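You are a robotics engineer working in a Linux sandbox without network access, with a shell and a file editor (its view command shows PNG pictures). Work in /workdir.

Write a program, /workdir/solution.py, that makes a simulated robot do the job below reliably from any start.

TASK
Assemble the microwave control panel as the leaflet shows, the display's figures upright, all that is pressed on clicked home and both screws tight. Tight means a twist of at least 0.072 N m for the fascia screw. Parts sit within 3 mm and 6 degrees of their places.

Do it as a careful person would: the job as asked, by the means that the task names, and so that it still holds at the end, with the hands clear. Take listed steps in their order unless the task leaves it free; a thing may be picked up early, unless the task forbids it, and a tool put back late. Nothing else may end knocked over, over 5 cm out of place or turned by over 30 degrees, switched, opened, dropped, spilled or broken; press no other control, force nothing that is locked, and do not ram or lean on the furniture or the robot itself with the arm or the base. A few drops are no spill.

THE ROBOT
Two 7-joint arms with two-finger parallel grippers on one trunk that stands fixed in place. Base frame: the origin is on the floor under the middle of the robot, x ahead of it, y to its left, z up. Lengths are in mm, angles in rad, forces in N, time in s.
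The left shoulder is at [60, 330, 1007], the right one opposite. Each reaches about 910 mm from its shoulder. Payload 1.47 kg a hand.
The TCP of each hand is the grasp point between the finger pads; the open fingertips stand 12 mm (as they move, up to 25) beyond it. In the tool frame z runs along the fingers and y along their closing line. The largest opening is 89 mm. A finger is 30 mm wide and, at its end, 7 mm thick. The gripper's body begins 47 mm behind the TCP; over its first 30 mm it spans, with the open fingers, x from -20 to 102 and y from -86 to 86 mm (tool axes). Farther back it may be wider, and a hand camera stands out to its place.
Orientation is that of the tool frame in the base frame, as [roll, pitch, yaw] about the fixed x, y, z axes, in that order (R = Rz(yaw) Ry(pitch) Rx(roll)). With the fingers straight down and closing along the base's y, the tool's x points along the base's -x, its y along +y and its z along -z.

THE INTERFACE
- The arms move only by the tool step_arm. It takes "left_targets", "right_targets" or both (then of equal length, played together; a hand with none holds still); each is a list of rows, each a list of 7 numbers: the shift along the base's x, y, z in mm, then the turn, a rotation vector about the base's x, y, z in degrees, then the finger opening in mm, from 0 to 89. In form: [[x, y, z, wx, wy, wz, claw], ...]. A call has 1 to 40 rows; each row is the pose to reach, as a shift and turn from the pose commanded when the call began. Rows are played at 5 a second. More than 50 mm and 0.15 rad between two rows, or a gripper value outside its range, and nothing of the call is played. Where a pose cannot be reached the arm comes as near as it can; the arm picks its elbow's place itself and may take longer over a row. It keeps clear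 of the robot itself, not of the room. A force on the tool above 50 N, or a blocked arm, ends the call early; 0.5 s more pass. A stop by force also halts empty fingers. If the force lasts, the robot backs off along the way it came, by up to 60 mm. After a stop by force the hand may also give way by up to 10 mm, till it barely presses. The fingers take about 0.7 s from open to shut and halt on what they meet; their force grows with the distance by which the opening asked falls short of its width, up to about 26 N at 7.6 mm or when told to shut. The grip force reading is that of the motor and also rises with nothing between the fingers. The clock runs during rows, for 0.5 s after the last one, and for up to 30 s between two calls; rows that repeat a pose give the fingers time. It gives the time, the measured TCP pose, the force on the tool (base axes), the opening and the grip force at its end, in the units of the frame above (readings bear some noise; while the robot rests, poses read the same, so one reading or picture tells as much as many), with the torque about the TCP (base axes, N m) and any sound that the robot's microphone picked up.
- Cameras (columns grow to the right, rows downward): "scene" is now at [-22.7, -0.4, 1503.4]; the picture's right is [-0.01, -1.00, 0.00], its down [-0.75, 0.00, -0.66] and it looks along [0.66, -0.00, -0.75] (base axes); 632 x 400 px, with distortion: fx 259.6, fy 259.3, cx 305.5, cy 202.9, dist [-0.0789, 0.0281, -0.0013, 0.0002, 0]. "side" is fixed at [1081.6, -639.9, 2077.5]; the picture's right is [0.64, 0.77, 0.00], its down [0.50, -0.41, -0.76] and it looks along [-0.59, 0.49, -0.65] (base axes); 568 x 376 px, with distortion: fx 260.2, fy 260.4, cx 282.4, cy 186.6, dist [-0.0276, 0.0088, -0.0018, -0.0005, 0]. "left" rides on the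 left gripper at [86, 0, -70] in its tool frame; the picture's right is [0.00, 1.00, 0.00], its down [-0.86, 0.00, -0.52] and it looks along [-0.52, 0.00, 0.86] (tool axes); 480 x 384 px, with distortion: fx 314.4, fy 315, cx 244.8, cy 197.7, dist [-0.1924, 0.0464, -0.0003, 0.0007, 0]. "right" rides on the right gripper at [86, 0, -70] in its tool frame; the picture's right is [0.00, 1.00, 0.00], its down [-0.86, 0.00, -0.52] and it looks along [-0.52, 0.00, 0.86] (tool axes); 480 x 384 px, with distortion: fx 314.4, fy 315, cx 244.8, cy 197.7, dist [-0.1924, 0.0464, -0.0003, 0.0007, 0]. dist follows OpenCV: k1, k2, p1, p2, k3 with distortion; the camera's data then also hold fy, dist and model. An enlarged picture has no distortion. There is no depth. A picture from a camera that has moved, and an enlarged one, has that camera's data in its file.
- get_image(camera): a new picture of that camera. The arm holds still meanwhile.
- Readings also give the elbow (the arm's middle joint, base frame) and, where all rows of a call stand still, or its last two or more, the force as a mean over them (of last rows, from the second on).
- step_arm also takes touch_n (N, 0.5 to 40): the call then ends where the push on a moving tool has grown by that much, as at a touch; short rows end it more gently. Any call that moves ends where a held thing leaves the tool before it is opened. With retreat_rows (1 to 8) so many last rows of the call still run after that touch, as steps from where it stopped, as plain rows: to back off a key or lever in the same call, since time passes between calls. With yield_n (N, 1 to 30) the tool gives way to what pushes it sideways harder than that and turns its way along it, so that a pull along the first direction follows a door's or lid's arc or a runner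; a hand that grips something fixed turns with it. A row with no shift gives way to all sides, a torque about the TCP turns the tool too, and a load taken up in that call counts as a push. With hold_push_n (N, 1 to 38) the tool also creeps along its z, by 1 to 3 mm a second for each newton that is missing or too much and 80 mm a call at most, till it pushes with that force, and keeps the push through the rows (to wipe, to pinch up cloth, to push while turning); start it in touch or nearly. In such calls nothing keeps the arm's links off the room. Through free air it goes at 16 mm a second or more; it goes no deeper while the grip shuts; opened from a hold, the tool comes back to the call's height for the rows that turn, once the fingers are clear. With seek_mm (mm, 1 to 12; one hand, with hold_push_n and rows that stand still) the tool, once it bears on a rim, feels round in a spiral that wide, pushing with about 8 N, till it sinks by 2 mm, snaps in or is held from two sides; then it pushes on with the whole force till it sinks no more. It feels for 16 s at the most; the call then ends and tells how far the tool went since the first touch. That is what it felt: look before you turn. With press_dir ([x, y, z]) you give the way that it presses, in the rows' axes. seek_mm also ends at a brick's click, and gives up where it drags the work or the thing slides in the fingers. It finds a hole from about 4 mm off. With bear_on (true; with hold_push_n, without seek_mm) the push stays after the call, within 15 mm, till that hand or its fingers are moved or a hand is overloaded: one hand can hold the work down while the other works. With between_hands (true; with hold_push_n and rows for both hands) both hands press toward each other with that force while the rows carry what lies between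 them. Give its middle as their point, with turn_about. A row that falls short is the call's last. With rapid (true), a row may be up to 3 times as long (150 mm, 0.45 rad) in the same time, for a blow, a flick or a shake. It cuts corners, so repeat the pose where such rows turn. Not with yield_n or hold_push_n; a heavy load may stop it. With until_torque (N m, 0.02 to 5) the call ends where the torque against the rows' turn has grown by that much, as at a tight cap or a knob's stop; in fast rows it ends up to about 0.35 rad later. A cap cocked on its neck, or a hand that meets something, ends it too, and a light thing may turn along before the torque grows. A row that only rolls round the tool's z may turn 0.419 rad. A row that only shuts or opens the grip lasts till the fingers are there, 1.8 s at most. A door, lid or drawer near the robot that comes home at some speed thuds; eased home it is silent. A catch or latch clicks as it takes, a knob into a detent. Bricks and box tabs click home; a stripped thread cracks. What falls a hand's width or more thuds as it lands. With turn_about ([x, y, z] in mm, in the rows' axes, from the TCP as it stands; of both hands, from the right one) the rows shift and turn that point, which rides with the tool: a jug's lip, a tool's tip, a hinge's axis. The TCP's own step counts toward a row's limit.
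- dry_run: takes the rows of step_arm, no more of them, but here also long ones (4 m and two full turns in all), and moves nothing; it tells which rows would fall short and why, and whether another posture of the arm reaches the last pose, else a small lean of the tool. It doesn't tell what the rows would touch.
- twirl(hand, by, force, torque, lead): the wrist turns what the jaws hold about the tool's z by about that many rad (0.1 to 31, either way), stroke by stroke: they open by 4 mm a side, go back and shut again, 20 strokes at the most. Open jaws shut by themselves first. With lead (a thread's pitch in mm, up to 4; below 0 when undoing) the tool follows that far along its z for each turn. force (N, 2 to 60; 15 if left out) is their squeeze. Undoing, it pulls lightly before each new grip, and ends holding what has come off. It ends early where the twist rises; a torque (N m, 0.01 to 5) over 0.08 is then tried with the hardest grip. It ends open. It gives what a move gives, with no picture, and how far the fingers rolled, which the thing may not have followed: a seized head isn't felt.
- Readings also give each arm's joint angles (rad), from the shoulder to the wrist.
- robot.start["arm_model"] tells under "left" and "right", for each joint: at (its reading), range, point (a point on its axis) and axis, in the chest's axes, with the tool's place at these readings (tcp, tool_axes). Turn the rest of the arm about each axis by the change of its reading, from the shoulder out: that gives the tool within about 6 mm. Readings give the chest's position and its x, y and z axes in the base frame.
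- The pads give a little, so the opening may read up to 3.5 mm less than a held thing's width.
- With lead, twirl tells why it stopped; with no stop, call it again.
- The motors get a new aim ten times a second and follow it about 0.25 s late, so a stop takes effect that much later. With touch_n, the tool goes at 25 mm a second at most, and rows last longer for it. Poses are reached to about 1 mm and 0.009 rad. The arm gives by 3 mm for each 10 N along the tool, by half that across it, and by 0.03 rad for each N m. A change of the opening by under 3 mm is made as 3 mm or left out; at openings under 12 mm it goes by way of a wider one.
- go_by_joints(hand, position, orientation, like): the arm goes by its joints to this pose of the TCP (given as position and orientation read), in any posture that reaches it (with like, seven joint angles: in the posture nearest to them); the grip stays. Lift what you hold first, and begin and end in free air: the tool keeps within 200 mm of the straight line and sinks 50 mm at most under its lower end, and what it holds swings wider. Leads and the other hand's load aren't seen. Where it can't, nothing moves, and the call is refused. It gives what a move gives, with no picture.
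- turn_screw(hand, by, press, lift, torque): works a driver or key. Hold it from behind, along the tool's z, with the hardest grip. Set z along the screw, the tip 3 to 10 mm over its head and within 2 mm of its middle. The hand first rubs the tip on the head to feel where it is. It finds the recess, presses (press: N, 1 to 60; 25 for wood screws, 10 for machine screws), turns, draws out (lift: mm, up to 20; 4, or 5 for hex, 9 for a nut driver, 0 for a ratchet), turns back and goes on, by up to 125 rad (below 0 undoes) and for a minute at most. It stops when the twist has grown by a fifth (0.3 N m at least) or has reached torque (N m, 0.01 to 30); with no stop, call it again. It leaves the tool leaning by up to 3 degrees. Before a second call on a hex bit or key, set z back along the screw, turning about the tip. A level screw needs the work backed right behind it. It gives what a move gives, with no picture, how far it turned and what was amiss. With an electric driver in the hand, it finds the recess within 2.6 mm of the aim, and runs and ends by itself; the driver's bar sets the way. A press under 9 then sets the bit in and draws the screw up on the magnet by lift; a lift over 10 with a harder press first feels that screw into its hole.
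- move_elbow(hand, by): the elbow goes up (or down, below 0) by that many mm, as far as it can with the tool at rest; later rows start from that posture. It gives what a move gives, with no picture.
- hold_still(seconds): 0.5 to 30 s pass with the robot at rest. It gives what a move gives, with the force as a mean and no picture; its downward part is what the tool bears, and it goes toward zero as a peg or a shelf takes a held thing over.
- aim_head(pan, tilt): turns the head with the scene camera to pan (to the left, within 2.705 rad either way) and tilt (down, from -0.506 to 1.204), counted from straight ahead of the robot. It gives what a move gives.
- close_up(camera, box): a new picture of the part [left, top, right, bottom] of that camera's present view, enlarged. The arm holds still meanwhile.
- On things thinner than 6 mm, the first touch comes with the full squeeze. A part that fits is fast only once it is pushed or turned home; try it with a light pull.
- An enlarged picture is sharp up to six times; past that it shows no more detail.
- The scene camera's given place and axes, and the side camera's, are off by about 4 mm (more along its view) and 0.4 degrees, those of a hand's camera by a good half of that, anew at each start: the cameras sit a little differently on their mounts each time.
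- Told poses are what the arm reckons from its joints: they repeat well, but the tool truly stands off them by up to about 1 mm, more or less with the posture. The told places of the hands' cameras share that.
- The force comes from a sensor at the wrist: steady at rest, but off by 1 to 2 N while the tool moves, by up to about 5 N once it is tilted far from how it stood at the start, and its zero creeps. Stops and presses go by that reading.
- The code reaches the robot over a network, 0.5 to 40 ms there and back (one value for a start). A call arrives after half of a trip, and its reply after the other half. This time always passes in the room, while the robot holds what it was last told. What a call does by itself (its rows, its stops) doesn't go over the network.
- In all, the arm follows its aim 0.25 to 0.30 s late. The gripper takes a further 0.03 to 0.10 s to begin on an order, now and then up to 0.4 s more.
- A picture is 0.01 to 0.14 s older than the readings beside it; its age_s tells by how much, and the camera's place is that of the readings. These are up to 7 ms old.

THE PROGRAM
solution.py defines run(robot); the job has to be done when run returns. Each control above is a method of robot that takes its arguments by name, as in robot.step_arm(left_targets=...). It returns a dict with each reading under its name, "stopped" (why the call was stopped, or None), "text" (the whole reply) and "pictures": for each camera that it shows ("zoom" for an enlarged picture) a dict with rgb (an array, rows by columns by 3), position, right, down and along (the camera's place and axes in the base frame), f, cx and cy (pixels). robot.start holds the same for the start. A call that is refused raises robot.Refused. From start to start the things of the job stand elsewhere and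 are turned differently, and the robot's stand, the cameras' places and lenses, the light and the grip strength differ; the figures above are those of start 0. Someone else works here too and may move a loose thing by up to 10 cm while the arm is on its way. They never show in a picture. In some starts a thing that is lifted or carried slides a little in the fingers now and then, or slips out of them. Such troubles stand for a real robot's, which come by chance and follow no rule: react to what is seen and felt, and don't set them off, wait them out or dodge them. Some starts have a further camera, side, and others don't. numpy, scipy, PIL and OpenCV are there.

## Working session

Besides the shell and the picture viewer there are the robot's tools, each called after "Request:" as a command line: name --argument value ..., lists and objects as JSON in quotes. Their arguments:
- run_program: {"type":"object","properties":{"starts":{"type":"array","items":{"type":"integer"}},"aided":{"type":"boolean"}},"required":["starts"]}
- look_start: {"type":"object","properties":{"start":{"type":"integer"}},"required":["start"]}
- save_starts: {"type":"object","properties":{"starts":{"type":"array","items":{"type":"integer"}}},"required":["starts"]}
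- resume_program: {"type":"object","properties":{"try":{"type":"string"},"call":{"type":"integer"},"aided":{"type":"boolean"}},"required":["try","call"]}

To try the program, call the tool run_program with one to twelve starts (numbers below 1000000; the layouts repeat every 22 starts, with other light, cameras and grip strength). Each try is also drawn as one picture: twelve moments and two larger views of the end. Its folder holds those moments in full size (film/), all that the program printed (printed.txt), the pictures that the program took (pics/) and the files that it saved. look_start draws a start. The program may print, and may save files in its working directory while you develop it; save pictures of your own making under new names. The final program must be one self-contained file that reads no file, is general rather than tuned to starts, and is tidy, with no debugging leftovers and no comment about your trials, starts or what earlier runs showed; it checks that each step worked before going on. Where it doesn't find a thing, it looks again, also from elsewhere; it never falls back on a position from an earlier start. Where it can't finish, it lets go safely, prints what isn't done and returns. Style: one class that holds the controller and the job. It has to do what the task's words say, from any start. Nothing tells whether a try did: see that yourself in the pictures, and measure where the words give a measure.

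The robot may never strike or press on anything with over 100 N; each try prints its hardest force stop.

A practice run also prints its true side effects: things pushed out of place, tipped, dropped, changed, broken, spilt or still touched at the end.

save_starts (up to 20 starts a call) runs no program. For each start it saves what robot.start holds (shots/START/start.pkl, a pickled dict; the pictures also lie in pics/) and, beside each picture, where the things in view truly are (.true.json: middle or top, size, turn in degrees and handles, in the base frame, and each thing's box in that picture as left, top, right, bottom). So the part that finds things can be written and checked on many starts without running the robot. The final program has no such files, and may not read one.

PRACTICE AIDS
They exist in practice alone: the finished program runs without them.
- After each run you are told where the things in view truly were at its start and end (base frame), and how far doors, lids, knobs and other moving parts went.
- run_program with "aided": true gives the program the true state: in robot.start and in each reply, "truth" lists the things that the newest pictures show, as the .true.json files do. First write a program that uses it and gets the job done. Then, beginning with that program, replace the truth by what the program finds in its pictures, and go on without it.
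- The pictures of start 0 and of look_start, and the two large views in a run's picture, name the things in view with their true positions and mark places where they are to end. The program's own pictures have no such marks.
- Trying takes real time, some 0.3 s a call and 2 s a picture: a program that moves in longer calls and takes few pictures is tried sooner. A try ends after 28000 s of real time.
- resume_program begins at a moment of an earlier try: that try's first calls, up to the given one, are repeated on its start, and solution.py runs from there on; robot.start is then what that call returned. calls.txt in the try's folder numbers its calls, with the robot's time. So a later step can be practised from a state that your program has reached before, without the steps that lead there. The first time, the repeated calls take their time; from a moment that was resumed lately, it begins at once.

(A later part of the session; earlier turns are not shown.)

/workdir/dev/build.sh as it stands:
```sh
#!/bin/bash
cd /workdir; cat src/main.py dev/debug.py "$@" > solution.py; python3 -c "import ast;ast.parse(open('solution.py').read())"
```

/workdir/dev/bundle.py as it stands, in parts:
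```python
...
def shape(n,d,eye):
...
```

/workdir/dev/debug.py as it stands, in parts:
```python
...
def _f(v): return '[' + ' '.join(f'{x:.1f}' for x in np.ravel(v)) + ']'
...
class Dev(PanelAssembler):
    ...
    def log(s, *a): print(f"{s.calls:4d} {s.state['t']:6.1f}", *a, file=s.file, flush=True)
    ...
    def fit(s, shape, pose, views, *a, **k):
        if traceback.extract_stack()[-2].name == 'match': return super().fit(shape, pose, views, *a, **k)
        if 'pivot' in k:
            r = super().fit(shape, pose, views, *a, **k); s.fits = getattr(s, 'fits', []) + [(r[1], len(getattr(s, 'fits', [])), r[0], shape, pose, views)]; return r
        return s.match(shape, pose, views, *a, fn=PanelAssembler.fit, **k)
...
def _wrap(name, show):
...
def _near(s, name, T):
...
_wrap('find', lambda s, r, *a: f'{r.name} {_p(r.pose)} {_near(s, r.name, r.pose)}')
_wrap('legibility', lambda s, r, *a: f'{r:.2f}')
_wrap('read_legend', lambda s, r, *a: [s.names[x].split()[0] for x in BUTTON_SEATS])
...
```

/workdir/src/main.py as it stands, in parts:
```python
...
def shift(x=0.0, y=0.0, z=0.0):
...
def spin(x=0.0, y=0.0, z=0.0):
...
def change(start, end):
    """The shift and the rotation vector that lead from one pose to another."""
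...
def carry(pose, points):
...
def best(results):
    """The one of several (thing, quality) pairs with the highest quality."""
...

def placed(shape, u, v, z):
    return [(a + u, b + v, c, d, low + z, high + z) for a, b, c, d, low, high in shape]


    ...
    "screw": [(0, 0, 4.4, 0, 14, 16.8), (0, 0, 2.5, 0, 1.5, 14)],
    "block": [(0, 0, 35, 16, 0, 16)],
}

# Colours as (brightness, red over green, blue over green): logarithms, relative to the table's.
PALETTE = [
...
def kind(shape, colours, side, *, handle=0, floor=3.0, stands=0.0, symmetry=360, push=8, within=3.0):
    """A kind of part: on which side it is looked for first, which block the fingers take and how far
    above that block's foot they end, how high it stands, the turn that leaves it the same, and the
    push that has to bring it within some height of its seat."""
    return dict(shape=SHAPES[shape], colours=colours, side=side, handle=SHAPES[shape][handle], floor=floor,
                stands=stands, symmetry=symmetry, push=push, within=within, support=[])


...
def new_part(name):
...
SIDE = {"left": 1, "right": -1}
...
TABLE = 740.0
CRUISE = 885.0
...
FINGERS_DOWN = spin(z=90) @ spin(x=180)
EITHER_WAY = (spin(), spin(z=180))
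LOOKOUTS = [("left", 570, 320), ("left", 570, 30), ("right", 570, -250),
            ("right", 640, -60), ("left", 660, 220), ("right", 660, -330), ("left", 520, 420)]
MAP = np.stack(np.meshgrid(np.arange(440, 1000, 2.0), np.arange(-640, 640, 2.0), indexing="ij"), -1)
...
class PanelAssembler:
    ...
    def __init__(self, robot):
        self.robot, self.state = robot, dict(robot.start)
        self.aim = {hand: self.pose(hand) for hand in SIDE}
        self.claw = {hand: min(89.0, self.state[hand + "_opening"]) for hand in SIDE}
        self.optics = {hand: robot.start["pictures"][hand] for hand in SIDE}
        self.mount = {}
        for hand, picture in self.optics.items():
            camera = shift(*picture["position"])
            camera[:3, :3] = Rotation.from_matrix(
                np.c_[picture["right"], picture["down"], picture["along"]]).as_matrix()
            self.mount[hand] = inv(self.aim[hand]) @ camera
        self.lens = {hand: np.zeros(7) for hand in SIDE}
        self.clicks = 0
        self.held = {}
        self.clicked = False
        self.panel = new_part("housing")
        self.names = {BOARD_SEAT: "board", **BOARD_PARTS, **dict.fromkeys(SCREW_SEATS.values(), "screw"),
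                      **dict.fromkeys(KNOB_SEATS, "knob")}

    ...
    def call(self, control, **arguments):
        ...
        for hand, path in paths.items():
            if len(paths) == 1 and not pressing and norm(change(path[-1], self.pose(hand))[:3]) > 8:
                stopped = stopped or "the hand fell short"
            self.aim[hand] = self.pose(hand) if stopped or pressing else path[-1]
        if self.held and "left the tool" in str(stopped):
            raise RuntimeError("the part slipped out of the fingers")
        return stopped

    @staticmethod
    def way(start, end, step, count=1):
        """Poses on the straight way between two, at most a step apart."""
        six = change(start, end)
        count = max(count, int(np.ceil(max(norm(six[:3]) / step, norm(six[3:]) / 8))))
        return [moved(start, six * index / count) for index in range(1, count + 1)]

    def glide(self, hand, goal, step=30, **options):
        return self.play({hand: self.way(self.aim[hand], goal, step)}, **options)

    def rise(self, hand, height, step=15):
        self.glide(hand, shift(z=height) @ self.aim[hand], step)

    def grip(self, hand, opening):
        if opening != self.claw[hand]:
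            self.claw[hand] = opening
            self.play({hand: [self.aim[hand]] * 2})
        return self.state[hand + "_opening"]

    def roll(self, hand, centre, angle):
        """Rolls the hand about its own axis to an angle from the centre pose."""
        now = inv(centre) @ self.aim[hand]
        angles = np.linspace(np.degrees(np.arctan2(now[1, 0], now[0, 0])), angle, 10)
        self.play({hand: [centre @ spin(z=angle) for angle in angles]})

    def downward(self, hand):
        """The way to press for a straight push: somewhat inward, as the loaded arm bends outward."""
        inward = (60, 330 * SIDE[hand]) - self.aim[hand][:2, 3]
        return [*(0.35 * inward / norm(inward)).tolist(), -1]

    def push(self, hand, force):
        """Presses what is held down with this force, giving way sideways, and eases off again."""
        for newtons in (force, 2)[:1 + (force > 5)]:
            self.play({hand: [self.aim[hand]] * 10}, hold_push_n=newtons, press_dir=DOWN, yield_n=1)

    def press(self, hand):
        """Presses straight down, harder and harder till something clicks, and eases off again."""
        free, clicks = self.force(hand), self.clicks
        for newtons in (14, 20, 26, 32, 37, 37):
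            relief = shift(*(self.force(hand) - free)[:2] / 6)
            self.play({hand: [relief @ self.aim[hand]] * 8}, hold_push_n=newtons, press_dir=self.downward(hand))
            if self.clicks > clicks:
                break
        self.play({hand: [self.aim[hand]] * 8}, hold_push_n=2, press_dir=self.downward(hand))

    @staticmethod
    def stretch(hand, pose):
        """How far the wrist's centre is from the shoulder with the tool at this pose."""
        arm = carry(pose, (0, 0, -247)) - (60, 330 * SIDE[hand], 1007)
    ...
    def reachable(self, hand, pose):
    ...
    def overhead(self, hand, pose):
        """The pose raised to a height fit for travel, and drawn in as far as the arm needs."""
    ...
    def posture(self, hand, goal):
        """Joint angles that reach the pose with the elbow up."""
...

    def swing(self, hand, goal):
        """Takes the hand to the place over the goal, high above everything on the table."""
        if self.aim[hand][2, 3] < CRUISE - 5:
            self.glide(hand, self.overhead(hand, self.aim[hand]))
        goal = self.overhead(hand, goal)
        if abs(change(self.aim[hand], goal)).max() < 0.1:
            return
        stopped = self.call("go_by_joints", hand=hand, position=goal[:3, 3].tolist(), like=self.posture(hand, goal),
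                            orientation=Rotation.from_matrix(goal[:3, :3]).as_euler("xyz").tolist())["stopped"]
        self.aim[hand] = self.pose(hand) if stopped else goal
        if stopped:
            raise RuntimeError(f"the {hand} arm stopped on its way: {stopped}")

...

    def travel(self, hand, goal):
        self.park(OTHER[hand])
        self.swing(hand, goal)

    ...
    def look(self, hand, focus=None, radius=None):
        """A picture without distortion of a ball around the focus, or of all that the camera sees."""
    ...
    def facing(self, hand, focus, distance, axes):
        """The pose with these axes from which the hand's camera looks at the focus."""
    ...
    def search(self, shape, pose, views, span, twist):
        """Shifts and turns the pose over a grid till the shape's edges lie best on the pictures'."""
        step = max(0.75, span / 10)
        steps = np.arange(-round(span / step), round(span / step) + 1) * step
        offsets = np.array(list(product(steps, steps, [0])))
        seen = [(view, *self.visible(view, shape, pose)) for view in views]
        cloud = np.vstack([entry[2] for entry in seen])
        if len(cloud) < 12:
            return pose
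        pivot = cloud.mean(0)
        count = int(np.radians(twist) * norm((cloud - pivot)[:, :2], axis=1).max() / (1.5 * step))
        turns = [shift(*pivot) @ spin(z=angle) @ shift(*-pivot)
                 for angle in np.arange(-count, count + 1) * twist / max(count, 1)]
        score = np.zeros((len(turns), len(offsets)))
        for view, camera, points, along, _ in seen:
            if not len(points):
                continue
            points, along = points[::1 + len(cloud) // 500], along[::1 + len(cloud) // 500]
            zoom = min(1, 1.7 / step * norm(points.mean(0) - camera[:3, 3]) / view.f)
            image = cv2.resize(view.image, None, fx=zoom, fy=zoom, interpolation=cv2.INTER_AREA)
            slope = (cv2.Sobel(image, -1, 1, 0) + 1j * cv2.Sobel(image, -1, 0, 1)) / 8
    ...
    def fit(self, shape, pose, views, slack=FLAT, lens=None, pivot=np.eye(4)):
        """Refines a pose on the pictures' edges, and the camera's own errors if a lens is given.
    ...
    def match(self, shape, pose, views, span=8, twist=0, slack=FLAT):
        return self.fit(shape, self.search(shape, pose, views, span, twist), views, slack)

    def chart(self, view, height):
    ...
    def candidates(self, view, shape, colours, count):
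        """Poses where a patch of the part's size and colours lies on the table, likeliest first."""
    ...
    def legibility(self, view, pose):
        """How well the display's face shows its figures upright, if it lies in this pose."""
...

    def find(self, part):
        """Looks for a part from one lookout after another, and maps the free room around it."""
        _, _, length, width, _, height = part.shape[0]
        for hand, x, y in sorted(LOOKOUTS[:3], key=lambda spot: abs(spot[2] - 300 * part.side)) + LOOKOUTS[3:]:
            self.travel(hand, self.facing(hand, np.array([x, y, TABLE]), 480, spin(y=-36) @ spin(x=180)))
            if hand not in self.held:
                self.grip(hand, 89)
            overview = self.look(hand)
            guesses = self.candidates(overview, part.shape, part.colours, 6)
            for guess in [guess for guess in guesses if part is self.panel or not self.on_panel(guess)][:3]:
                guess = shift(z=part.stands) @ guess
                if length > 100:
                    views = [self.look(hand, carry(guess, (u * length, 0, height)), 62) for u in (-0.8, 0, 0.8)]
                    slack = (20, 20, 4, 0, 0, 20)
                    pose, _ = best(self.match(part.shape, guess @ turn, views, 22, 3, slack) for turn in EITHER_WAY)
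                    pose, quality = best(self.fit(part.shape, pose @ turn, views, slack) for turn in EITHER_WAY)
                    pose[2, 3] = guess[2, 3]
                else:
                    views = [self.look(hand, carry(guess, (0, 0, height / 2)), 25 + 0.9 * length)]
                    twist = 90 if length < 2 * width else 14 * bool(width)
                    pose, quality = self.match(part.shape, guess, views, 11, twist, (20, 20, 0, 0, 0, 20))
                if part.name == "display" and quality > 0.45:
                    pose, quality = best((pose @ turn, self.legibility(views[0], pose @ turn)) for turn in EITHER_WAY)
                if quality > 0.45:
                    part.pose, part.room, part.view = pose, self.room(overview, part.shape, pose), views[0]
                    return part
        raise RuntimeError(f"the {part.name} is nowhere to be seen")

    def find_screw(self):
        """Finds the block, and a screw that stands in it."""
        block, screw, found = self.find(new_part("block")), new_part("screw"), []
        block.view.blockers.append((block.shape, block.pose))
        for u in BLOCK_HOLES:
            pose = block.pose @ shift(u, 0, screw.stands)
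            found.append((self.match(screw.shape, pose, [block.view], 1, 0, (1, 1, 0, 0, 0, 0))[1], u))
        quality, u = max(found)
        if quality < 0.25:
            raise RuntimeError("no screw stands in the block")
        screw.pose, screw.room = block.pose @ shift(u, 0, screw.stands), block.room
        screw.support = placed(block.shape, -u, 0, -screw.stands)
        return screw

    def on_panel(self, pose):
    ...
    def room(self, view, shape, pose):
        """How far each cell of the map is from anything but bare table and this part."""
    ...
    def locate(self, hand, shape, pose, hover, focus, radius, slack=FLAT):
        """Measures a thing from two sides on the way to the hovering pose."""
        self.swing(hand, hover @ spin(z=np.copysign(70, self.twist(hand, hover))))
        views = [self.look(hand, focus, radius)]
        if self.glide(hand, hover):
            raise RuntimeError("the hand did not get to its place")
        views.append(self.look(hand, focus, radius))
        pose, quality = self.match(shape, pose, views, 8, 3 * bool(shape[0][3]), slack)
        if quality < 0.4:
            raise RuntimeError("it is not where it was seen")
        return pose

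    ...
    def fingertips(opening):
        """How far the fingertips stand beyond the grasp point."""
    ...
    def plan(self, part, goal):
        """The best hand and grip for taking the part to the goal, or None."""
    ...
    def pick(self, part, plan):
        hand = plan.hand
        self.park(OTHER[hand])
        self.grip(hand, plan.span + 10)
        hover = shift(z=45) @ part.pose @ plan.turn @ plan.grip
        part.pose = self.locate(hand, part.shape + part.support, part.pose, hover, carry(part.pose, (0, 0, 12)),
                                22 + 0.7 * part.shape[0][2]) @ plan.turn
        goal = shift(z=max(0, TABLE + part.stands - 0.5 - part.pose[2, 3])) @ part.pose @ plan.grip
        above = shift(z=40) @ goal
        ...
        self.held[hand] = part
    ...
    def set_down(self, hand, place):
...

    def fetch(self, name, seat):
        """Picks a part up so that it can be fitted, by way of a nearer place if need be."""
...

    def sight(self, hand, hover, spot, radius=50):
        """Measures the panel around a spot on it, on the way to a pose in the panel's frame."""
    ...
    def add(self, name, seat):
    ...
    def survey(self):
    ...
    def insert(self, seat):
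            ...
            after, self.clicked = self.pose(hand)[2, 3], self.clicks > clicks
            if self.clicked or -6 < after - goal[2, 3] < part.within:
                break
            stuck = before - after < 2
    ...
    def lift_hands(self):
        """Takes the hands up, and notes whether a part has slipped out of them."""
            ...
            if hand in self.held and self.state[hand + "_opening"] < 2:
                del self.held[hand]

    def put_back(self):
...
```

View /tmp/m.png

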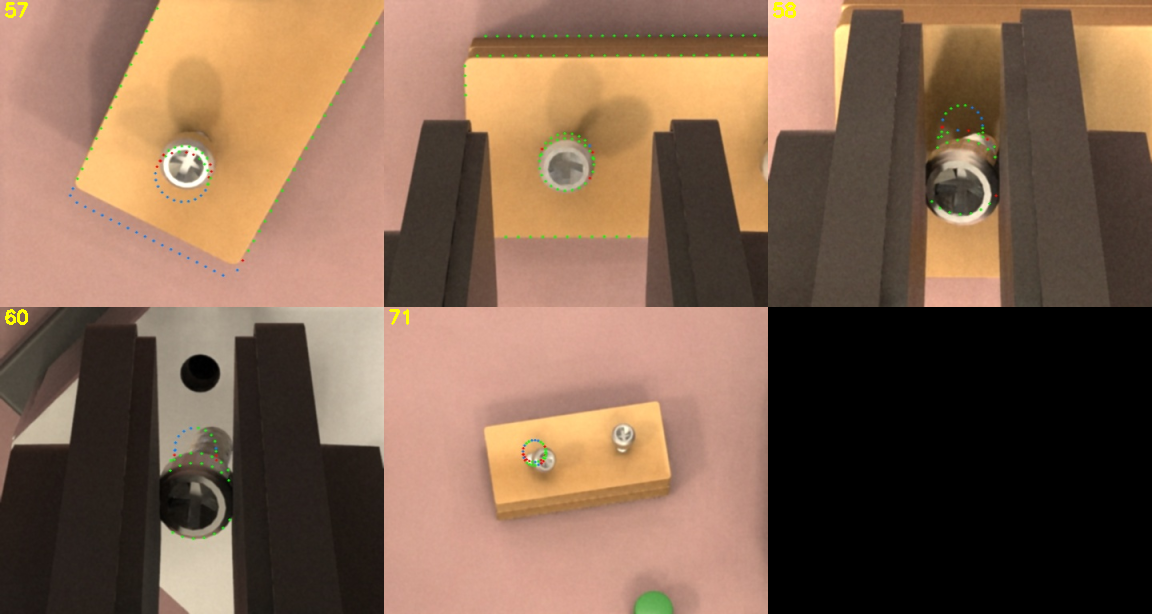

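```bash
cd /workdir; sed -n 286,303p runs/059_start71/calls.txt | cut -c1-200; grep -h "calibrate [rl]" runs/059_*/log.txt | cut -c14-120; dev/sm.sh runs/059_start7[0-5] runs/059_start6[689] | grep -o " l\.[0-9][0-9]" | sort | uniq -c | head -24 | tr '\n' ' '
```

```text
286 386.6 s step_arm
287 387.3 s step_arm
288 388.9 s step_arm
289 391.0 s go_by_joints
290 393.5 s go_by_joints
291 395.0 s step_arm
292 395.1 s close_up
293 396.4 s close_up
294 396.5 s close_up
295 396.5 s close_up
296 398.5 s step_arm
297 399.2 s step_arm
298 401.7 s go_by_joints
299 404.2 s go_by_joints
300 406.3 s step_arm
301 408.4 s step_arm
302 409.9 s step_arm
303 411.1 s step_arm
 calibrate right [ 0.57 -0.72  4.46  0.08  0.1   0.11  0.06] [608.0 13.1 740.3]@-71.6
 calibrate left [-0.44  0.34 -0.59  0.32 -0.05 -0.2  -0.02] [608.2 13.3 740.0]@-71.5
 calibrate right [-2.04 -0.47 -0.82  0.25 -0.23 -0.11 -0.17] [642.9 70.8 740.2]@-84.7
 calibrate left [-0.08 -2.08  0.42  0.02 -0.4  -0.33 -0.09] [643.5 70.3 740.3]@-84.3
 calibrate right [ 1.04  0.22 -2.03 -0.26 -0.3   0.01  0.05] [599.8 32.8 740.0]@-96.9
 calibrate left [ 0.78  1.43 -4.   -0.11 -0.02 -0.12 -0.09] [598.7 32.7 738.7]@-97.0
 calibrate right [-0.4   0.46  4.36 -0.24 -0.04 -0.06 -0.23] [610.7 50.5 740.5]@-90.4
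 calibrate left [-0.48 -0.54 -0.72 -0.02 -0.04 -0.27  0.11] [611.4 51.1 739.1]@-89.9
 calibrate right [-1.07 -0.35 -2.43 -0.11 -0.13  0.04 -0.1 ] [597.4 49.6 740.4]@-85.3
 calibrate left [-1.4   1.57 -3.47  0.05  0.17 -0.08 -0.02] [597.6 49.3 740.1]@-85.5
 calibrate right [-0.08 -0.58  0.11 -0.12 -0.1   0.09  0.29] [612.7 76.7 739.1]@-87.3
 calibrate left [-1.82  2.04  3.91 -0.19  0.18 -0.06  0.14] [613.3 75.9 740.0]@-87.4
 calibrate right [-0.52  0.35 -2.7  -0.01  0.34  0.05  0.14] [623.0 50.8 740.5]@-97.2
 calibrate left [-0.3   0.59  7.15  0.21  0.12 -0.12  0.08] [621.3 50.1 739.4]@-97.3
 calibrate right [ 1.63  1.21  6.72  0.16 -0.01  0.15 -0.07] [604.2 15.2 739.7]@-72.5
 calibrate left [-0.07 -0.29 -4.09  0.19 -0.07 -0.16 -0.1 ] [605.8 14.8 740.2]@-72.5
 calibrate right [ 1.86 -1.65  4.7  -0.07 -0.31 -0.14  0.05] [597.8 63.3 739.0]@-102.8
 calibrate left [-0.23  1.24 -2.49  0.18  0.07  0.04 -0.11] [599.0 63.2 739.5]@-102.9
 calibrate right [-1.49 -1.68 -1.31 -0.21  0.2   0.11  0.22] [624.8 23.4 739.5]@-89.9
 calibrate left [-0.8   2.24 -2.1   0.17  0.3   0.14  0.03] [625.3 23.0 740.0]@-89.7
 calibrate right [-0.92 -3.55 -1.52 -0.24 -0.04 -0.06 -0.06] [623.4 22.9 740.7]@-81.4
 calibrate left [-0.54  0.43 -0.83 -0.04  0.02  0.05 -0.04] [623.6 23.5 740.3]@-81.3
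      1  l.44       2  l.51       1  l.52       1  l.53       1  l.54       1  l.58       1  l.60       8  l.61       1  l.62       2  l.63       1  l.64       5  l.65       7  l.66       7  l.67       5  l.68       6  l.69       8  l.70      10  l.71       9  l.72       7  l.73      11  l.74      13  l.75      10  l.76      14  l.77 
```

```bash
cd /workdir; python3 dev/mm.py 059_start67 0.62 84 85 91 92 93; cp /tmp/m.png /tmp/m1.png; grep -n "find q\|locate q" runs/059_start67/log.txt | awk '{print $4,$5}' | sed -n '7,16p;88,100p' | tr '\n' ' '; grep -B3 "find \(buzzer\|relay\|knob\)" runs/059_start66/log.txt | grep "find" | cut -c1-70
```

```text
m009 find m010 find m011 locate m013 locate m015 find m016 locate m018 locate m021 find m022 locate m024 locate   90  121.4     m021 find q=0.93 [641.1 412.6 740.0]@-90.0 d [1.1 0.6 
  90  121.4   find buzzer [641.1 412.6 740.0]@-90.0 TRUE buzzer [641.0
 117  158.0     m027 find q=0.96 [592.8 395.2 740.0]@-119.6 d [0.8 1.2
 117  158.0   find relay [592.8 395.2 740.0]@-119.6 TRUE plug-in relay
 156  211.4     m034 find q=0.94 [672.7 216.9 740.0]@-90.1 d [0.7 0.9 
 156  211.4   find relay [672.7 216.9 740.0]@-90.1 TRUE plug-in relay 
 605  926.6     m102 find q=0.80 [687.9 324.6 740.0]@-90.0 d [-0.1 -1.
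 605  926.6   find knob [687.9 324.6 740.0]@-90.0 TRUE panel knob [688
 644  979.8     m109 find q=0.84 [762.2 415.8 740.0]@-90.0 d [0.2 -0.2
 644  979.8   find knob [762.2 415.8 740.0]@-90.0 TRUE panel knob [762
```

View /tmp/m1.png

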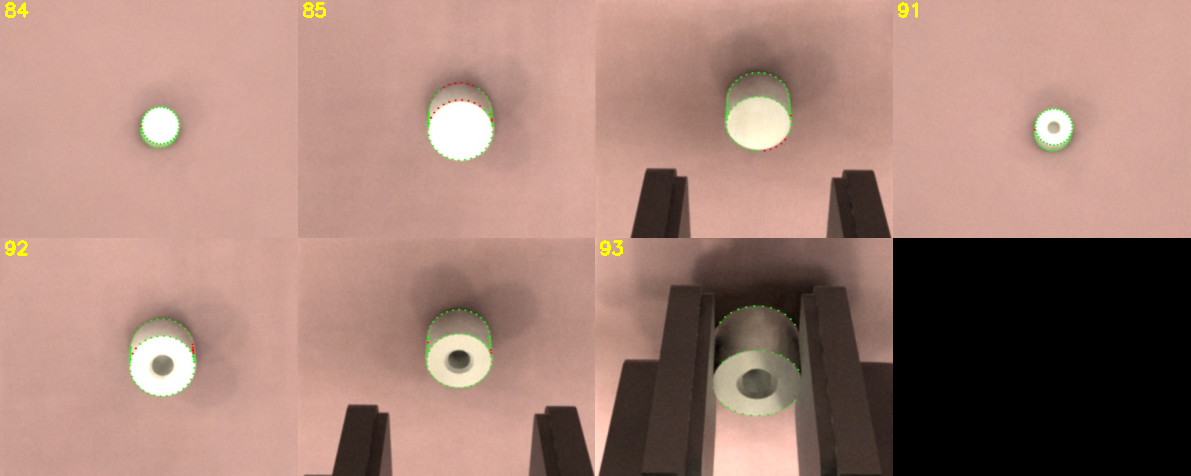

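```bash
cd /workdir; cp src/main.py src/main_v6.py; python3 - <<'EOF'
p='src/main.py'; s=open(p).read()
def rep(a,b,n=1):
    global s
    assert s.count(a)==n,(a,s.count(a)); s=s.replace(a,b)
rep('''def placed(shape, u, v, z):''','''def lie_of(pose):
    """The one of the ways to lie on the table that a pose comes nearest to."""
    return max(LIES, key=lambda lie: lie[2, :3] @ pose[2, :3])


def placed(shape, u, v, z):''')
rep('''    "block": [(0, 0, 35, 16, 0, 16)],
}
''','''    "block": [(0, 0, 35, 16, 0, 16)],
}
SOCKETS = {"display": (16.1, 2.2), "relay": (5.6, 2.1), "buzzer": (2.5, 0), "knob": (3.3, 0), "button": (2.7, 0)}
''')
rep('''                stands=stands, symmetry=symmetry, push=push, within=within, support=[])''',
'''                stands=stands, symmetry=symmetry, push=push, within=within, support=[], socket=SOCKETS.get(shape))''')
rep('''EITHER_WAY = (spin(), spin(z=180))
''','''EITHER_WAY = (spin(), spin(z=180))
UPRIGHT, ON_SIDE, ON_END, ON_TOP = LIES = (spin(), spin(x=90), spin(x=90) @ spin(z=90), spin(x=180))
''')
rep('''        self.held = {}
''','''        self.held = {}
        self.fallen = set()
''')
# search and fit in a level frame
rep('''        offsets = np.array(list(product(steps, steps, [0])))
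''','''        lie = lie_of(pose)
        offsets = carry(inv(lie), list(product(steps, steps, [0])))
''')
rep('''norm((cloud - pivot)[:, :2], axis=1).max() / (1.5 * step))
        turns = [shift(*pivot) @ spin(z=angle) @ shift(*-pivot)
''','''norm(cloud - pivot, axis=1).max() / (1.5 * step))
        turns = [shift(*pivot) @ spin(*angle * lie[2, :3]) @ shift(*-pivot)
''')
rep('''        return self.fit(shape, self.search(shape, pose, views, span, twist), views, slack)
''','''        return self.fit(shape, self.search(shape, pose, views, span, twist), views, slack, pivot=inv(lie_of(pose)))
''')
a=s.index('    def find(self, part):'); b=s.index('    def find_screw(')
s=s[:a]+'''    def find(self, part):
        """Looks for a part from one lookout after another, and maps the free room around it."""
        inspect = self.inspect_long if part.shape[0][2] > 100 else self.inspect_small
        for hand, x, y in sorted(LOOKOUTS[:3], key=lambda spot: abs(spot[2] - 300 * part.side)) + LOOKOUTS[3:]:
            self.travel(hand, self.facing(hand, np.array([x, y, TABLE]), 480, spin(y=-36) @ spin(x=180)))
            if hand not in self.held:
                self.grip(hand, 89)
            overview = self.look(hand)
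            guesses = self.candidates(overview, part.shape, part.colours, 6)
            for guess in [guess for guess in guesses if part is self.panel or not self.on_panel(guess)][:3]:
                pose, quality = inspect(hand, part, shift(z=part.stands) @ guess)
                if quality > 0.45:
                    part.pose, part.room = pose, self.room(overview, part.shape, self.middle(part, pose))
                    return part
        raise RuntimeError(f"the {part.name} is nowhere to be seen")

    def inspect_long(self, hand, part, guess):
        """The pose of a long part near a guess, from three close pictures, and how well it fits."""
        _, _, length, _, _, height = part.shape[0]
        views = [self.look(hand, carry(guess, (u * length, 0, height)), 62) for u in (-0.8, 0, 0.8)]
        slack = (20, 20, 4, 0, 0, 20)
        pose, _ = best(self.match(part.shape, guess @ turn, views, 22, 3, slack) for turn in EITHER_WAY)
        pose, quality = best(self.fit(part.shape, pose @ turn, views, slack) for turn in EITHER_WAY)
        return shift(z=guess[2, 3] - pose[2, 3]) @ pose, quality

    def inspect_small(self, hand, part, guess):
        """The pose of a small part near a guess, and how well it fits. One that has fallen may lie any way."""
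        _, _, length, width, _, height = part.shape[0]
        part.view = self.look(hand, carry(guess, (0, 0, height / 2)), 25 + 0.9 * length)
        fallen, fits = part.name in self.fallen and part.socket, []
        for lie in LIES[:3 if fallen else 1]:
            pose = guess @ shift(z=self.halves(part, lie)[2]) @ lie @ shift(z=-height / 2)
            twist = 14 if length > 20 else 90 * bool(width or lie is not UPRIGHT)
            fits.append(self.match(part.shape, pose, [part.view], 11, twist, (20, 20, 0, 0, 0, 20)))
        pose, quality = best(fits)
        if quality > 0.45 and lie_of(pose) is UPRIGHT:
            flipped = pose @ shift(z=height) @ ON_TOP
            if fallen and self.fit([(0, 0, *part.socket, 0, 0)], flipped, [part.view], (0.5, 0.5, 0, 0, 0, 0))[1] > 0.5:
                return flipped, quality
            if part.name == "display":
                return best((pose @ turn, self.legibility(part.view, pose @ turn)) for turn in EITHER_WAY)
        return pose, quality

    @staticmethod
    def halves(part, lie):
        """Half the length, width and height of a part that lies this way."""
        _, _, length, width, _, height = part.shape[0]
        return abs(lie[:3, :3]) @ (length, width or length, height / 2)

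    @staticmethod
    def middle(part, pose):
        """The level frame in the middle of a part, however it lies."""
        return pose @ shift(z=part.shape[0][5] / 2) @ inv(lie_of(pose))

'''+s[b:]
# locate: three heights
rep('''        pose, quality = self.match(shape, pose, views, 8, 3 * bool(shape[0][3]), slack)
''','''        pose, quality = best(self.match(shape, shift(z=height) @ pose, views, 8, 3 * bool(shape[0][3]), slack)
                             for height in (0, -2.5, 2.5))
''')
rep('''        hover = shift(z=45) @ part.pose @ plan.turn @ plan.grip
''','''        hover, height = shift(z=45) @ part.pose @ plan.turn @ plan.grip, part.pose[2, 3]
''')
rep("shift(z=max(0, TABLE + part.stands - 0.5 - part.pose[2, 3]))","shift(z=max(0, height - 0.5 - part.pose[2, 3]))")
a=s.index('    def fetch('); b=s.index('    def sight(')
s=s[:a]+'''    @staticmethod
    def free_place(part, y):
        """A pose on the near side of the table with room around it."""
        cost = norm((MAP - (540, y)) * (3, 0.5), axis=2) - 10 * np.minimum(part.room, 40)
        return shift(*MAP[np.unravel_index(cost.argmin(), cost.shape)], TABLE) @ spin(z=-90)

    def tip(self, part):
        """Takes a fallen part from above and sets it down with the hand leaning far over, onto its next side."""
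        half_span, _, half_height = self.halves(part, lie_of(part.pose))
        foot, ways = self.middle(part, part.pose) @ shift(z=-half_height), []

        def leaning(tilt):
            tip = shift(0, 4, 2 + 13 * np.sin(np.radians(tilt))) @ spin(x=tilt)
            return tip @ FINGERS_DOWN @ shift(z=-self.fingertips(2 * half_span))

        for hand, turn, tilt in product(SIDE, EITHER_WAY, (0, 8, 16)):
            tool = foot @ turn @ leaning(tilt)
            if self.reachable(hand, tool):
                ways.append((5 * tilt + abs(self.twist(hand, tool)), hand, inv(part.pose) @ tool))
        if not ways:
            raise RuntimeError(f"no hand reaches the fallen {part.name}")
        _, hand, grip = min(ways, key=lambda way: way[0])
        self.pick(part, SimpleNamespace(hand=hand, grip=grip, span=2 * half_span, turn=UPRIGHT))
        self.set_down(hand, self.free_place(part, 150 * SIDE[hand]) @ leaning(70) @ part.in_hand)

    def fetch(self, name, seat):
        """Picks a part up so that it can be fitted, after standing it up or bringing it nearer if need be."""
        for _ in range(6):
            part = self.find_screw() if name == "screw" else self.find(new_part(name))
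            if lie_of(part.pose) is not UPRIGHT:
                self.tip(part)
            elif plan := self.plan(part, self.panel.pose @ shift(*seat)):
                return self.pick(part, plan)
            elif not part.stands and (plan := self.plan(part, self.free_place(part, 0))):
                self.pick(part, plan)
                self.set_down(plan.hand, self.free_place(part, 0))
            else:
                break
        raise RuntimeError(f"no hand can bring the {name} to its seat")

'''+s[b:]
rep('''            if self.clicked or -6 < after - goal[2, 3] < part.within:
''','''            aside = norm(change(goal, self.pose(hand))[:2])
            if self.clicked or aside < 8 and -6 < after - goal[2, 3] < part.within:
''')
rep('''                del self.held[hand]
''','''                self.fallen.add(self.held.pop(hand).name)
''')
open(p,'w').write(s)
p='dev/debug.py'; s=open(p).read()
rep("        if 'pivot' in k:\n","        if 'pivot' in k and len(views) == 1 and a and a[0][3]:\n")
rep("_wrap('legibility'","_wrap('tip', lambda s, r, p: 'done')\n_wrap('inspect_small', lambda s, r, h, p, g: f'{p.name} lie {[i for i, l in enumerate(LIES) if l is lie_of(r[0])][0]} q {r[1]:.2f} {_f(s.middle(p, r[0])[:3, 3])} {_near(s, p.name, r[0])}' if p.name in s.fallen else None)\n_wrap('legibility'")
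open(p,'w').write(s)
EOF
python3 --version; grep -n "def locate" -A16 src/main.py | head -20
cat > /tmp/e.py <<'EOF'

def run(robot):
    s = Dev(robot); s.survey()
    for name in NAMES:
        s.fallen.add(name)
        for i in range(N):
            try:
                part = s.find(new_part(name)); s.tip(part)
            except (RuntimeError, robot.Refused) as e:
                s.log('ERR', e); s.lift_hands(); s.put_back()
        try: s.find(new_part(name))
        except RuntimeError as e: s.log('ERR', e)
NAMES = ['red button', 'buzzer']; N = 4
EOF
dev/build.sh /tmp/e.py
```

```text
Python 3.13.15
649:    def locate(self, hand, shape, pose, hover, focus, radius, slack=FLAT):
650-        """Measures a thing from two sides on the way to the hovering pose."""
651-        self.swing(hand, hover @ spin(z=np.copysign(70, self.twist(hand, hover))))
652-        views = [self.look(hand, focus, radius)]
653-        if self.glide(hand, hover):
654-            raise RuntimeError("the hand did not get to its place")
655-        views.append(self.look(hand, focus, radius))
656-        pose, quality = best(self.match(shape, shift(z=height) @ pose, views, 8, 3 * bool(shape[0][3]), slack)
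657-                             for height in (0, -2.5, 2.5))
658-        if quality < 0.4:
659-            raise RuntimeError("it is not where it was seen")
660-        return pose
661-
662-    def calibrate(self, hand):
663-        """Learns how the hand's camera sits by looking at the housing's end from many sides."""
664-        side, views = SIDE[hand], []
665-        focus = carry(self.panel.pose, (-145 * side, 0, 25))
```

Request:
run_program --starts '[66]' --aided true

```text
start 66: the program ran to its end; ended at 309 s after 213 calls; force stops 0; side effects: none; picture: runs/060_start66/film.png
truly, at the start (base frame, mm): panel housing middle [608.0, 13.0, 759.0], turned -72.0 degrees; panel circuit board middle [741.0, 29.0, 768.0], turned -89.0 degrees; panel fascia middle [818.0, 6.0, 755.0], turned -93.0 degrees; display module middle [625.0, 312.0, 751.0], turned -60.0 degrees; plug-in relay middle [672.0, 218.0, 748.0], turned -90.0 degrees; plug-in relay middle [592.0, 395.0, 748.0], turned -120.0 degrees; buzzer middle [641.0, 413.0, 747.0], turned -75.0 degrees; blue panel button middle [744.0, -179.0, 746.0], turned -92.0 degrees; yellow panel button middle [567.0, -228.0, 746.0], turned -113.0 degrees; white panel button middle [641.0, -315.0, 746.0], turned -109.0 degrees; red panel button middle [698.0, -195.0, 746.0], turned -86.0 degrees; green panel button middle [557.0, -270.0, 746.0], turned -89.0 degrees; panel knob middle [688.0, 324.0, 748.0], turned -73.0 degrees; panel knob middle [762.0, 416.0, 748.0], turned -73.0 degrees; fascia screw middle [705.0, -282.0, 757.0], turned -116.0 degrees; board rest middle [741.0, 29.0, 745.0], turned -89.0 degrees
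truly, at the end (base frame, mm): panel housing middle [608.0, 13.0, 759.0], turned -72.0 degrees; panel circuit board middle [741.0, 29.0, 768.0], turned -89.0 degrees; panel fascia middle [818.0, 6.0, 755.0], turned -93.0 degrees; display module middle [625.0, 312.0, 751.0], turned -60.0 degrees; plug-in relay middle [672.0, 218.0, 748.0], turned -90.0 degrees; plug-in relay middle [592.0, 395.0, 748.0], turned -120.0 degrees; buzzer middle [533.0, 220.0, 747.0], turned -90.0 degrees; blue panel button middle [744.0, -179.0, 746.0], turned -92.0 degrees; yellow panel button middle [567.0, -228.0, 746.0], turned -113.0 degrees; white panel button middle [641.0, -315.0, 746.0], turned -109.0 degrees; red panel button middle [534.0, -150.0, 746.0], turned -79.0 degrees; green panel button middle [557.0, -270.0, 746.0], turned -89.0 degrees; panel knob middle [688.0, 324.0, 748.0], turned -73.0 degrees; panel knob middle [762.0, 416.0, 748.0], turned -73.0 degrees; fascia screw block middle [712.0, -266.0, 748.0], turned -116.0 degrees
```

```bash
cd /workdir; grep -v " m[0-9][0-9][0-9] \| find \| grip " runs/060_start66/log.txt | cut -c1-190 | sed 's/panel //'
```

```text
  20   28.4   calibrate right [ 1.13 -0.86  4.53  0.14 -0.06 -0.15  0.36] [607.7 12.9 739.7]@-71.4
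  33   45.6   calibrate left [-0.33 -0.   -0.31  0.24 -0.04 -0.32 -0.07] [608.4 13.3 740.0]@-71.4
  38   50.2   inspect_small red button lie 0 q 0.63 [699.4 -194.7 745.7] TRUE red button [698.0 -195.0 746.0]@-86.0 tilt 0 z [740.0, 752.0]
  46   60.6   measure_held [697.7 -195.4 740.1]@-90.0 tilt 1.4 TRUE red button [698.0 -195.0 746.0]@-86.0 tilt 0 z [740.0, 752.0]
  52   74.0   lower err [0.1 -0.1 0.3 -0.0 -0.1 0.0] F [-0.3 0.8 -0.7]
  54   76.4   tip done
  59   82.8   inspect_small red button lie 1 q 0.94 [535.8 -150.1 747.6] TRUE red button [535.0 -150.0 748.0]@-91.0 tilt 90 z [738.0, 757.0]
  67   93.1   measure_held [541.2 -150.4 748.3]@-90.9 tilt 89.2 TRUE red button [535.0 -150.0 748.0]@-91.0 tilt 90 z [740.0, 757.0]
  73  106.1   lower err [0.1 -0.1 0.2 0.1 -0.2 -0.3] F [-0.1 0.7 -0.1]
  75  108.4   tip done
  80  114.9   inspect_small red button lie 3 q 0.55 [533.7 -149.2 745.7] TRUE red button [534.0 -150.0 746.0]@-100.0 tilt 180 z [740.0, 752.0]
  88  124.8   measure_held [533.1 -149.1 752.4]@-90.0 tilt 179.1 TRUE red button [534.0 -149.0 747.0]@-100.0 tilt 180 z [741.0, 753.0]
  94  137.8   lower err [0.2 -0.4 0.2 -0.0 -0.2 -0.1] F [-0.3 0.4 -0.1]
  96  140.1   tip done
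 101  146.4   inspect_small red button lie 1 q 0.94 [537.2 -150.1 747.6] TRUE red button [537.0 -150.0 748.0]@-91.0 tilt 90 z [738.0, 757.0]
 109  156.6   measure_held [542.2 -150.2 747.5]@-90.5 tilt 88.9 TRUE red button [537.0 -150.0 748.0]@-91.0 tilt 90 z [738.0, 757.0]
 115  169.6   lower err [0.3 0.1 0.5 0.2 0.1 -0.2] F [-0.2 0.3 -0.2]
 117  171.9   tip done
 122  178.4   inspect_small red button lie 0 q 0.67 [534.8 -149.6 745.7] TRUE red button [534.0 -150.0 746.0]@-79.0 tilt 0 z [740.0, 752.0]
 126  181.6   inspect_small buzzer lie 0 q 0.93 [640.1 413.9 746.8] TRUE buzzer [641.0 413.0 747.0]@-75.0 tilt 0 z [740.0, 754.0]
 134  191.4   measure_held [638.1 412.5 738.8]@-90.0 tilt 0.1 TRUE buzzer [641.0 412.0 748.0]@-76.0 tilt 0 z [741.0, 755.0]
 140  205.1   lower err [0.0 -0.1 0.1 0.1 0.1 0.2] F [0.4 -0.4 0.3]
 142  207.4   tip done
 147  214.1   inspect_small buzzer lie 1 q 0.52 [532.7 221.0 746.9] TRUE buzzer [533.0 220.0 747.0]@-90.0 tilt 90 z [739.0, 755.0]
 155  225.1   measure_held [532.6 212.7 751.4]@-177.5 tilt 90.1 TRUE buzzer [532.0 221.0 747.0]@-87.0 tilt 89 z [738.0, 756.0]
 157  227.5   FAIL tip Refused('it found no way there; nothing moved')
 157  227.5 ERR it found no way there; nothing moved
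 163  236.5   lower err [-0.2 -0.2 1.0 -0.1 0.0 -0.0] F [1.0 0.2 0.3]
 170  243.8   inspect_small buzzer lie 2 q 0.67 [532.7 219.5 746.9] TRUE buzzer [532.0 220.0 747.0]@-88.0 tilt 90 z [739.0, 755.0]
 178  253.7   measure_held [538.6 220.6 747.0]@1.7 tilt 88.2 TRUE buzzer [532.0 220.0 747.0]@-88.0 tilt 90 z [739.0, 755.0]
 184  267.0   lower err [0.0 0.3 0.2 -0.0 0.1 0.1] F [0.9 -0.3 0.4]
 186  269.4   tip done
 191  276.1   inspect_small buzzer lie 3 q 0.71 [533.2 219.6 746.8] TRUE buzzer [533.0 221.0 747.0]@-102.0 tilt 180 z [740.0, 754.0]
 199  286.3   measure_held [532.0 220.2 753.4]@-90.0 tilt 178.3 TRUE buzzer [533.0 220.0 747.0]@-102.0 tilt 180 z [740.0, 754.0]
 205  300.2   lower err [0.5 -0.1 0.1 0.1 -0.0 -0.1] F [0.8 -0.7 0.1]
 207  302.5   tip done
 212  309.2   inspect_small buzzer lie 1 q 0.74 [532.6 219.5 746.9] TRUE buzzer [533.0 220.0 747.0]@-90.0 tilt 90 z [739.0, 755.0]
```

View /workdir/runs/060_start66/film.png

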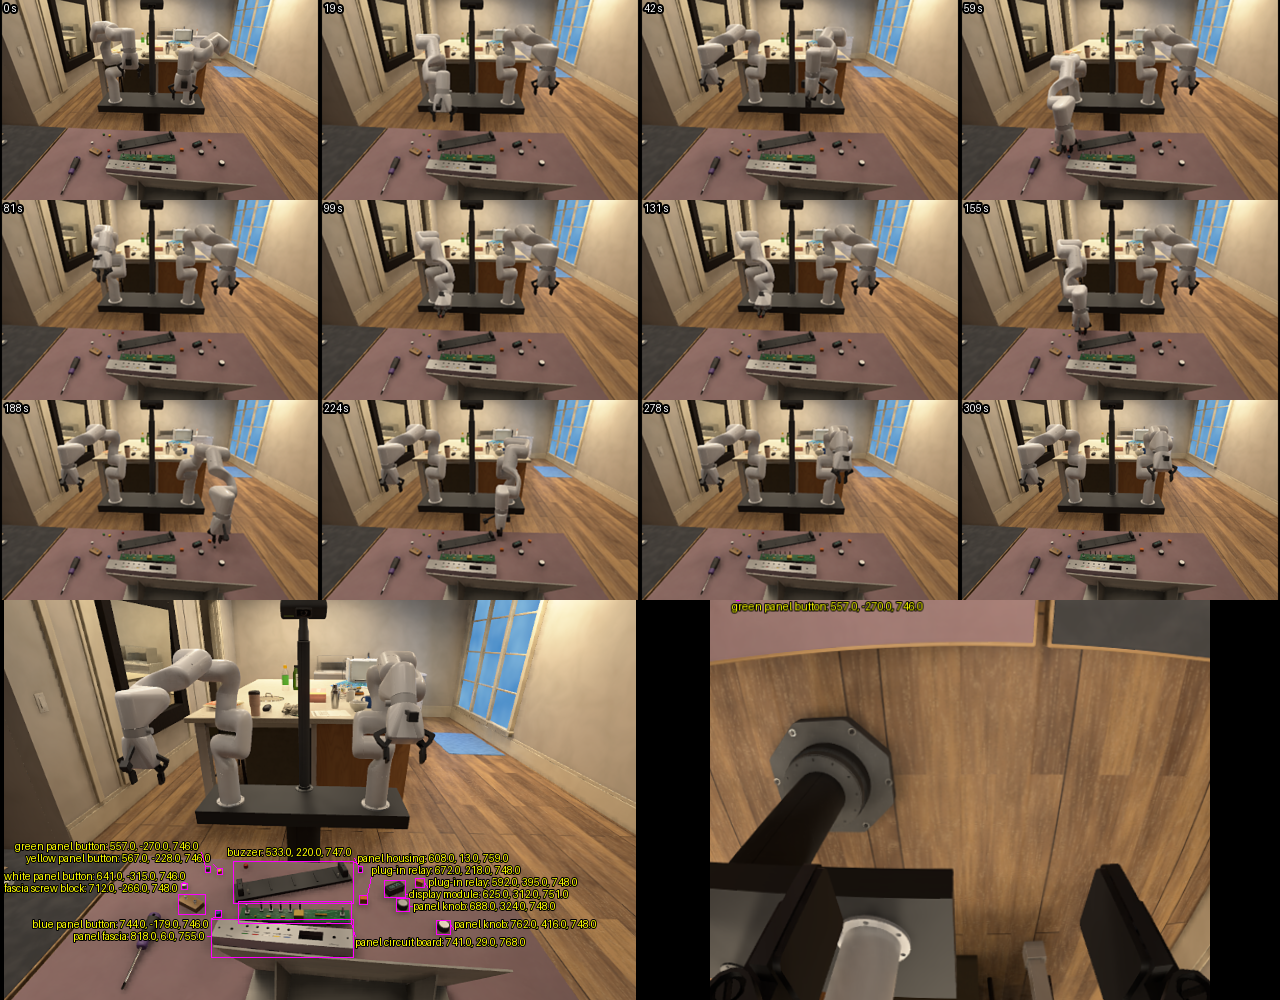

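```bash
cd /workdir; python3 - <<'EOF'
p='src/main.py'; s=open(p).read()
def rep(a,b,n=1):
    global s
    assert s.count(a)==n,(a,s.count(a)); s=s.replace(a,b)
rep('''        for lie in LIES[:3 if fallen else 1]:
            pose = guess @ shift(z=self.halves(part, lie)[2]) @ lie @ shift(z=-height / 2)
            twist = 14 if length > 20 else 90 * bool(width or lie is not UPRIGHT)
''','''        for lie, turn in product(LIES[:3 if fallen else 1], (0,) if length > 20 else (0, 90)):
            pose = guess @ spin(z=turn) @ shift(z=self.halves(part, lie)[2]) @ lie @ shift(z=-height / 2)
            twist = 14 if length > 20 else 45 * bool(width or lie is not UPRIGHT)
''')
a=s.index('    def swing('); b=s.index('    def travel(')
s=s[:a]+'''    def leap(self, hand, goal):
        """Moves the arm by its joints, through free air."""
        stopped = self.call("go_by_joints", hand=hand, position=goal[:3, 3].tolist(), like=self.posture(hand, goal),
                            orientation=Rotation.from_matrix(goal[:3, :3]).as_euler("xyz").tolist())["stopped"]
        self.aim[hand] = self.pose(hand) if stopped else goal
        if stopped:
            raise RuntimeError(f"the {hand} arm stopped on its way: {stopped}")

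    def swing(self, hand, goal):
        """Takes the hand to the place over the goal, high above everything on the table."""
        if self.aim[hand][2, 3] < CRUISE - 5:
            self.glide(hand, self.overhead(hand, self.aim[hand]))
        goal = self.overhead(hand, goal)
        if abs(change(self.aim[hand], goal)).max() > 0.1:
            try:
                self.leap(hand, goal)
            except self.robot.Refused:
                self.leap(hand, shift(520, 200 * SIDE[hand], 950) @ spin(x=180))
                self.leap(hand, goal)

    def park(self, hand):
        self.swing(hand, shift(430, 480 * SIDE[hand], 1000) @ spin(x=180))

'''+s[b:]
open(p,'w').write(s)
EOF
sed -i "s/^NAMES = .*/NAMES = ['relay', 'knob', 'display', 'buzzer', 'green button']; N = 4/" /tmp/e.py; dev/build.sh /tmp/e.py
```

```text
(no output)
```

Request:
run_program --starts '[67,73]' --aided true

```text
start 67: the program ran to its end; ended at 610 s after 423 calls; force stops 0; side effects: none; picture: runs/061_start67/film.png
truly, at the start (base frame, mm): panel housing middle [643.0, 70.0, 759.0], turned -85.0 degrees; panel circuit board middle [740.0, 50.0, 768.0], turned -90.0 degrees; panel fascia middle [822.0, 78.0, 755.0], turned -94.0 degrees; display module middle [610.0, 300.0, 751.0], turned -63.0 degrees; plug-in relay middle [678.0, 282.0, 748.0], turned -82.0 degrees; plug-in relay middle [628.0, 366.0, 748.0], turned -71.0 degrees; buzzer middle [603.0, 447.0, 747.0], turned -50.0 degrees; blue panel button middle [741.0, -251.0, 746.0], turned -63.0 degrees; yellow panel button middle [564.0, -164.0, 746.0], turned -86.0 degrees; white panel button middle [602.0, -272.0, 746.0], turned -88.0 degrees; red panel button middle [707.0, -153.0, 746.0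], turned -95.0 degrees; green panel button middle [719.0, -193.0, 746.0], turned -88.0 degrees; panel knob middle [719.0, 332.0, 748.0], turned -116.0 degrees; panel knob middle [774.0, 387.0, 748.0], turned -104.0 degrees; fascia screw middle [777.0, -156.0, 757.0], turned -98.0 degrees; fascia screw middle [772.0, -192.0, 757.0], turned -98.0 degrees
truly, at the end (base frame, mm):

start 73: the program ran to its end; ended at 629 s after 445 calls; force stops 0; side effects: none; picture: runs/061_start73/film.png
truly, at the start (base frame, mm): panel housing middle [605.0, 14.0, 759.0], turned -73.0 degrees; panel circuit board middle [733.0, 64.0, 768.0], turned -89.0 degrees; panel fascia middle [811.0, 82.0, 755.0], turned -89.0 degrees; display module middle [572.0, 290.0, 751.0], turned -70.0 degrees; plug-in relay middle [666.0, 222.0, 748.0], turned -72.0 degrees; plug-in relay middle [664.0, 361.0, 748.0], turned -121.0 degrees; buzzer middle [784.0, 391.0, 747.0], turned -123.0 degrees; blue panel button middle [660.0, -250.0, 746.0], turned -98.0 degrees; yellow panel button middle [566.0, -199.0, 746.0], turned -90.0 degrees; white panel button middle [744.0, -259.0, 746.0], turned -93.0 degrees; red panel button middle [702.0, -210.0, 746.0], turned -103.0 degrees; green panel button middle [596.0, -260.0, 746.0], turned -69.0 degrees; panel knob middle [734.0, 270.0, 748.0], turned -61.0 degrees; panel knob middle [763.0, 343.0, 748.0], turned -103.0 degrees; fascia screw middle [753.0, -132.0, 757.0], turned -80.0 degrees; fascia screw middle [760.0, -167.0, 757.0], turned -80.0 degrees
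truly, at the end (base frame, mm): panel housing middle [605.0, 14.0, 759.0], turned -73.0 degrees; panel circuit board middle [734.0, 64.0, 768.0], turned -89.0 degrees; panel fascia middle [811.0, 82.0, 755.0], turned -89.0 degrees; display module middle [531.0, 272.0, 752.0], turned -91.0 degrees; plug-in relay middle [666.0, 222.0, 748.0], turned -72.0 degrees; plug-in relay middle [534.0, 221.0, 748.0], turned -90.0 degrees; buzzer middle [540.0, -68.0, 747.0], turned -123.0 degrees; blue panel button middle [660.0, -250.0, 746.0], turned -98.0 degrees; yellow panel button middle [566.0, -199.0, 746.0], turned -90.0 degrees; white panel button middle [744.0, -259.0, 746.0], turned -93.0 degrees; red panel button middle [702.0, -210.0, 746.0], turned -103.0 degrees; panel knob middle [527.0, -13.0, 755.0], turned -91.0 degrees; panel knob middle [524.0, 348.0, 748.0], turned -79.0 degrees; fascia screw middle [753.0, -132.0, 757.0], turned -80.0 degrees; fascia screw middle [760.0, -167.0, 757.0], turned -80.0 degrees
```

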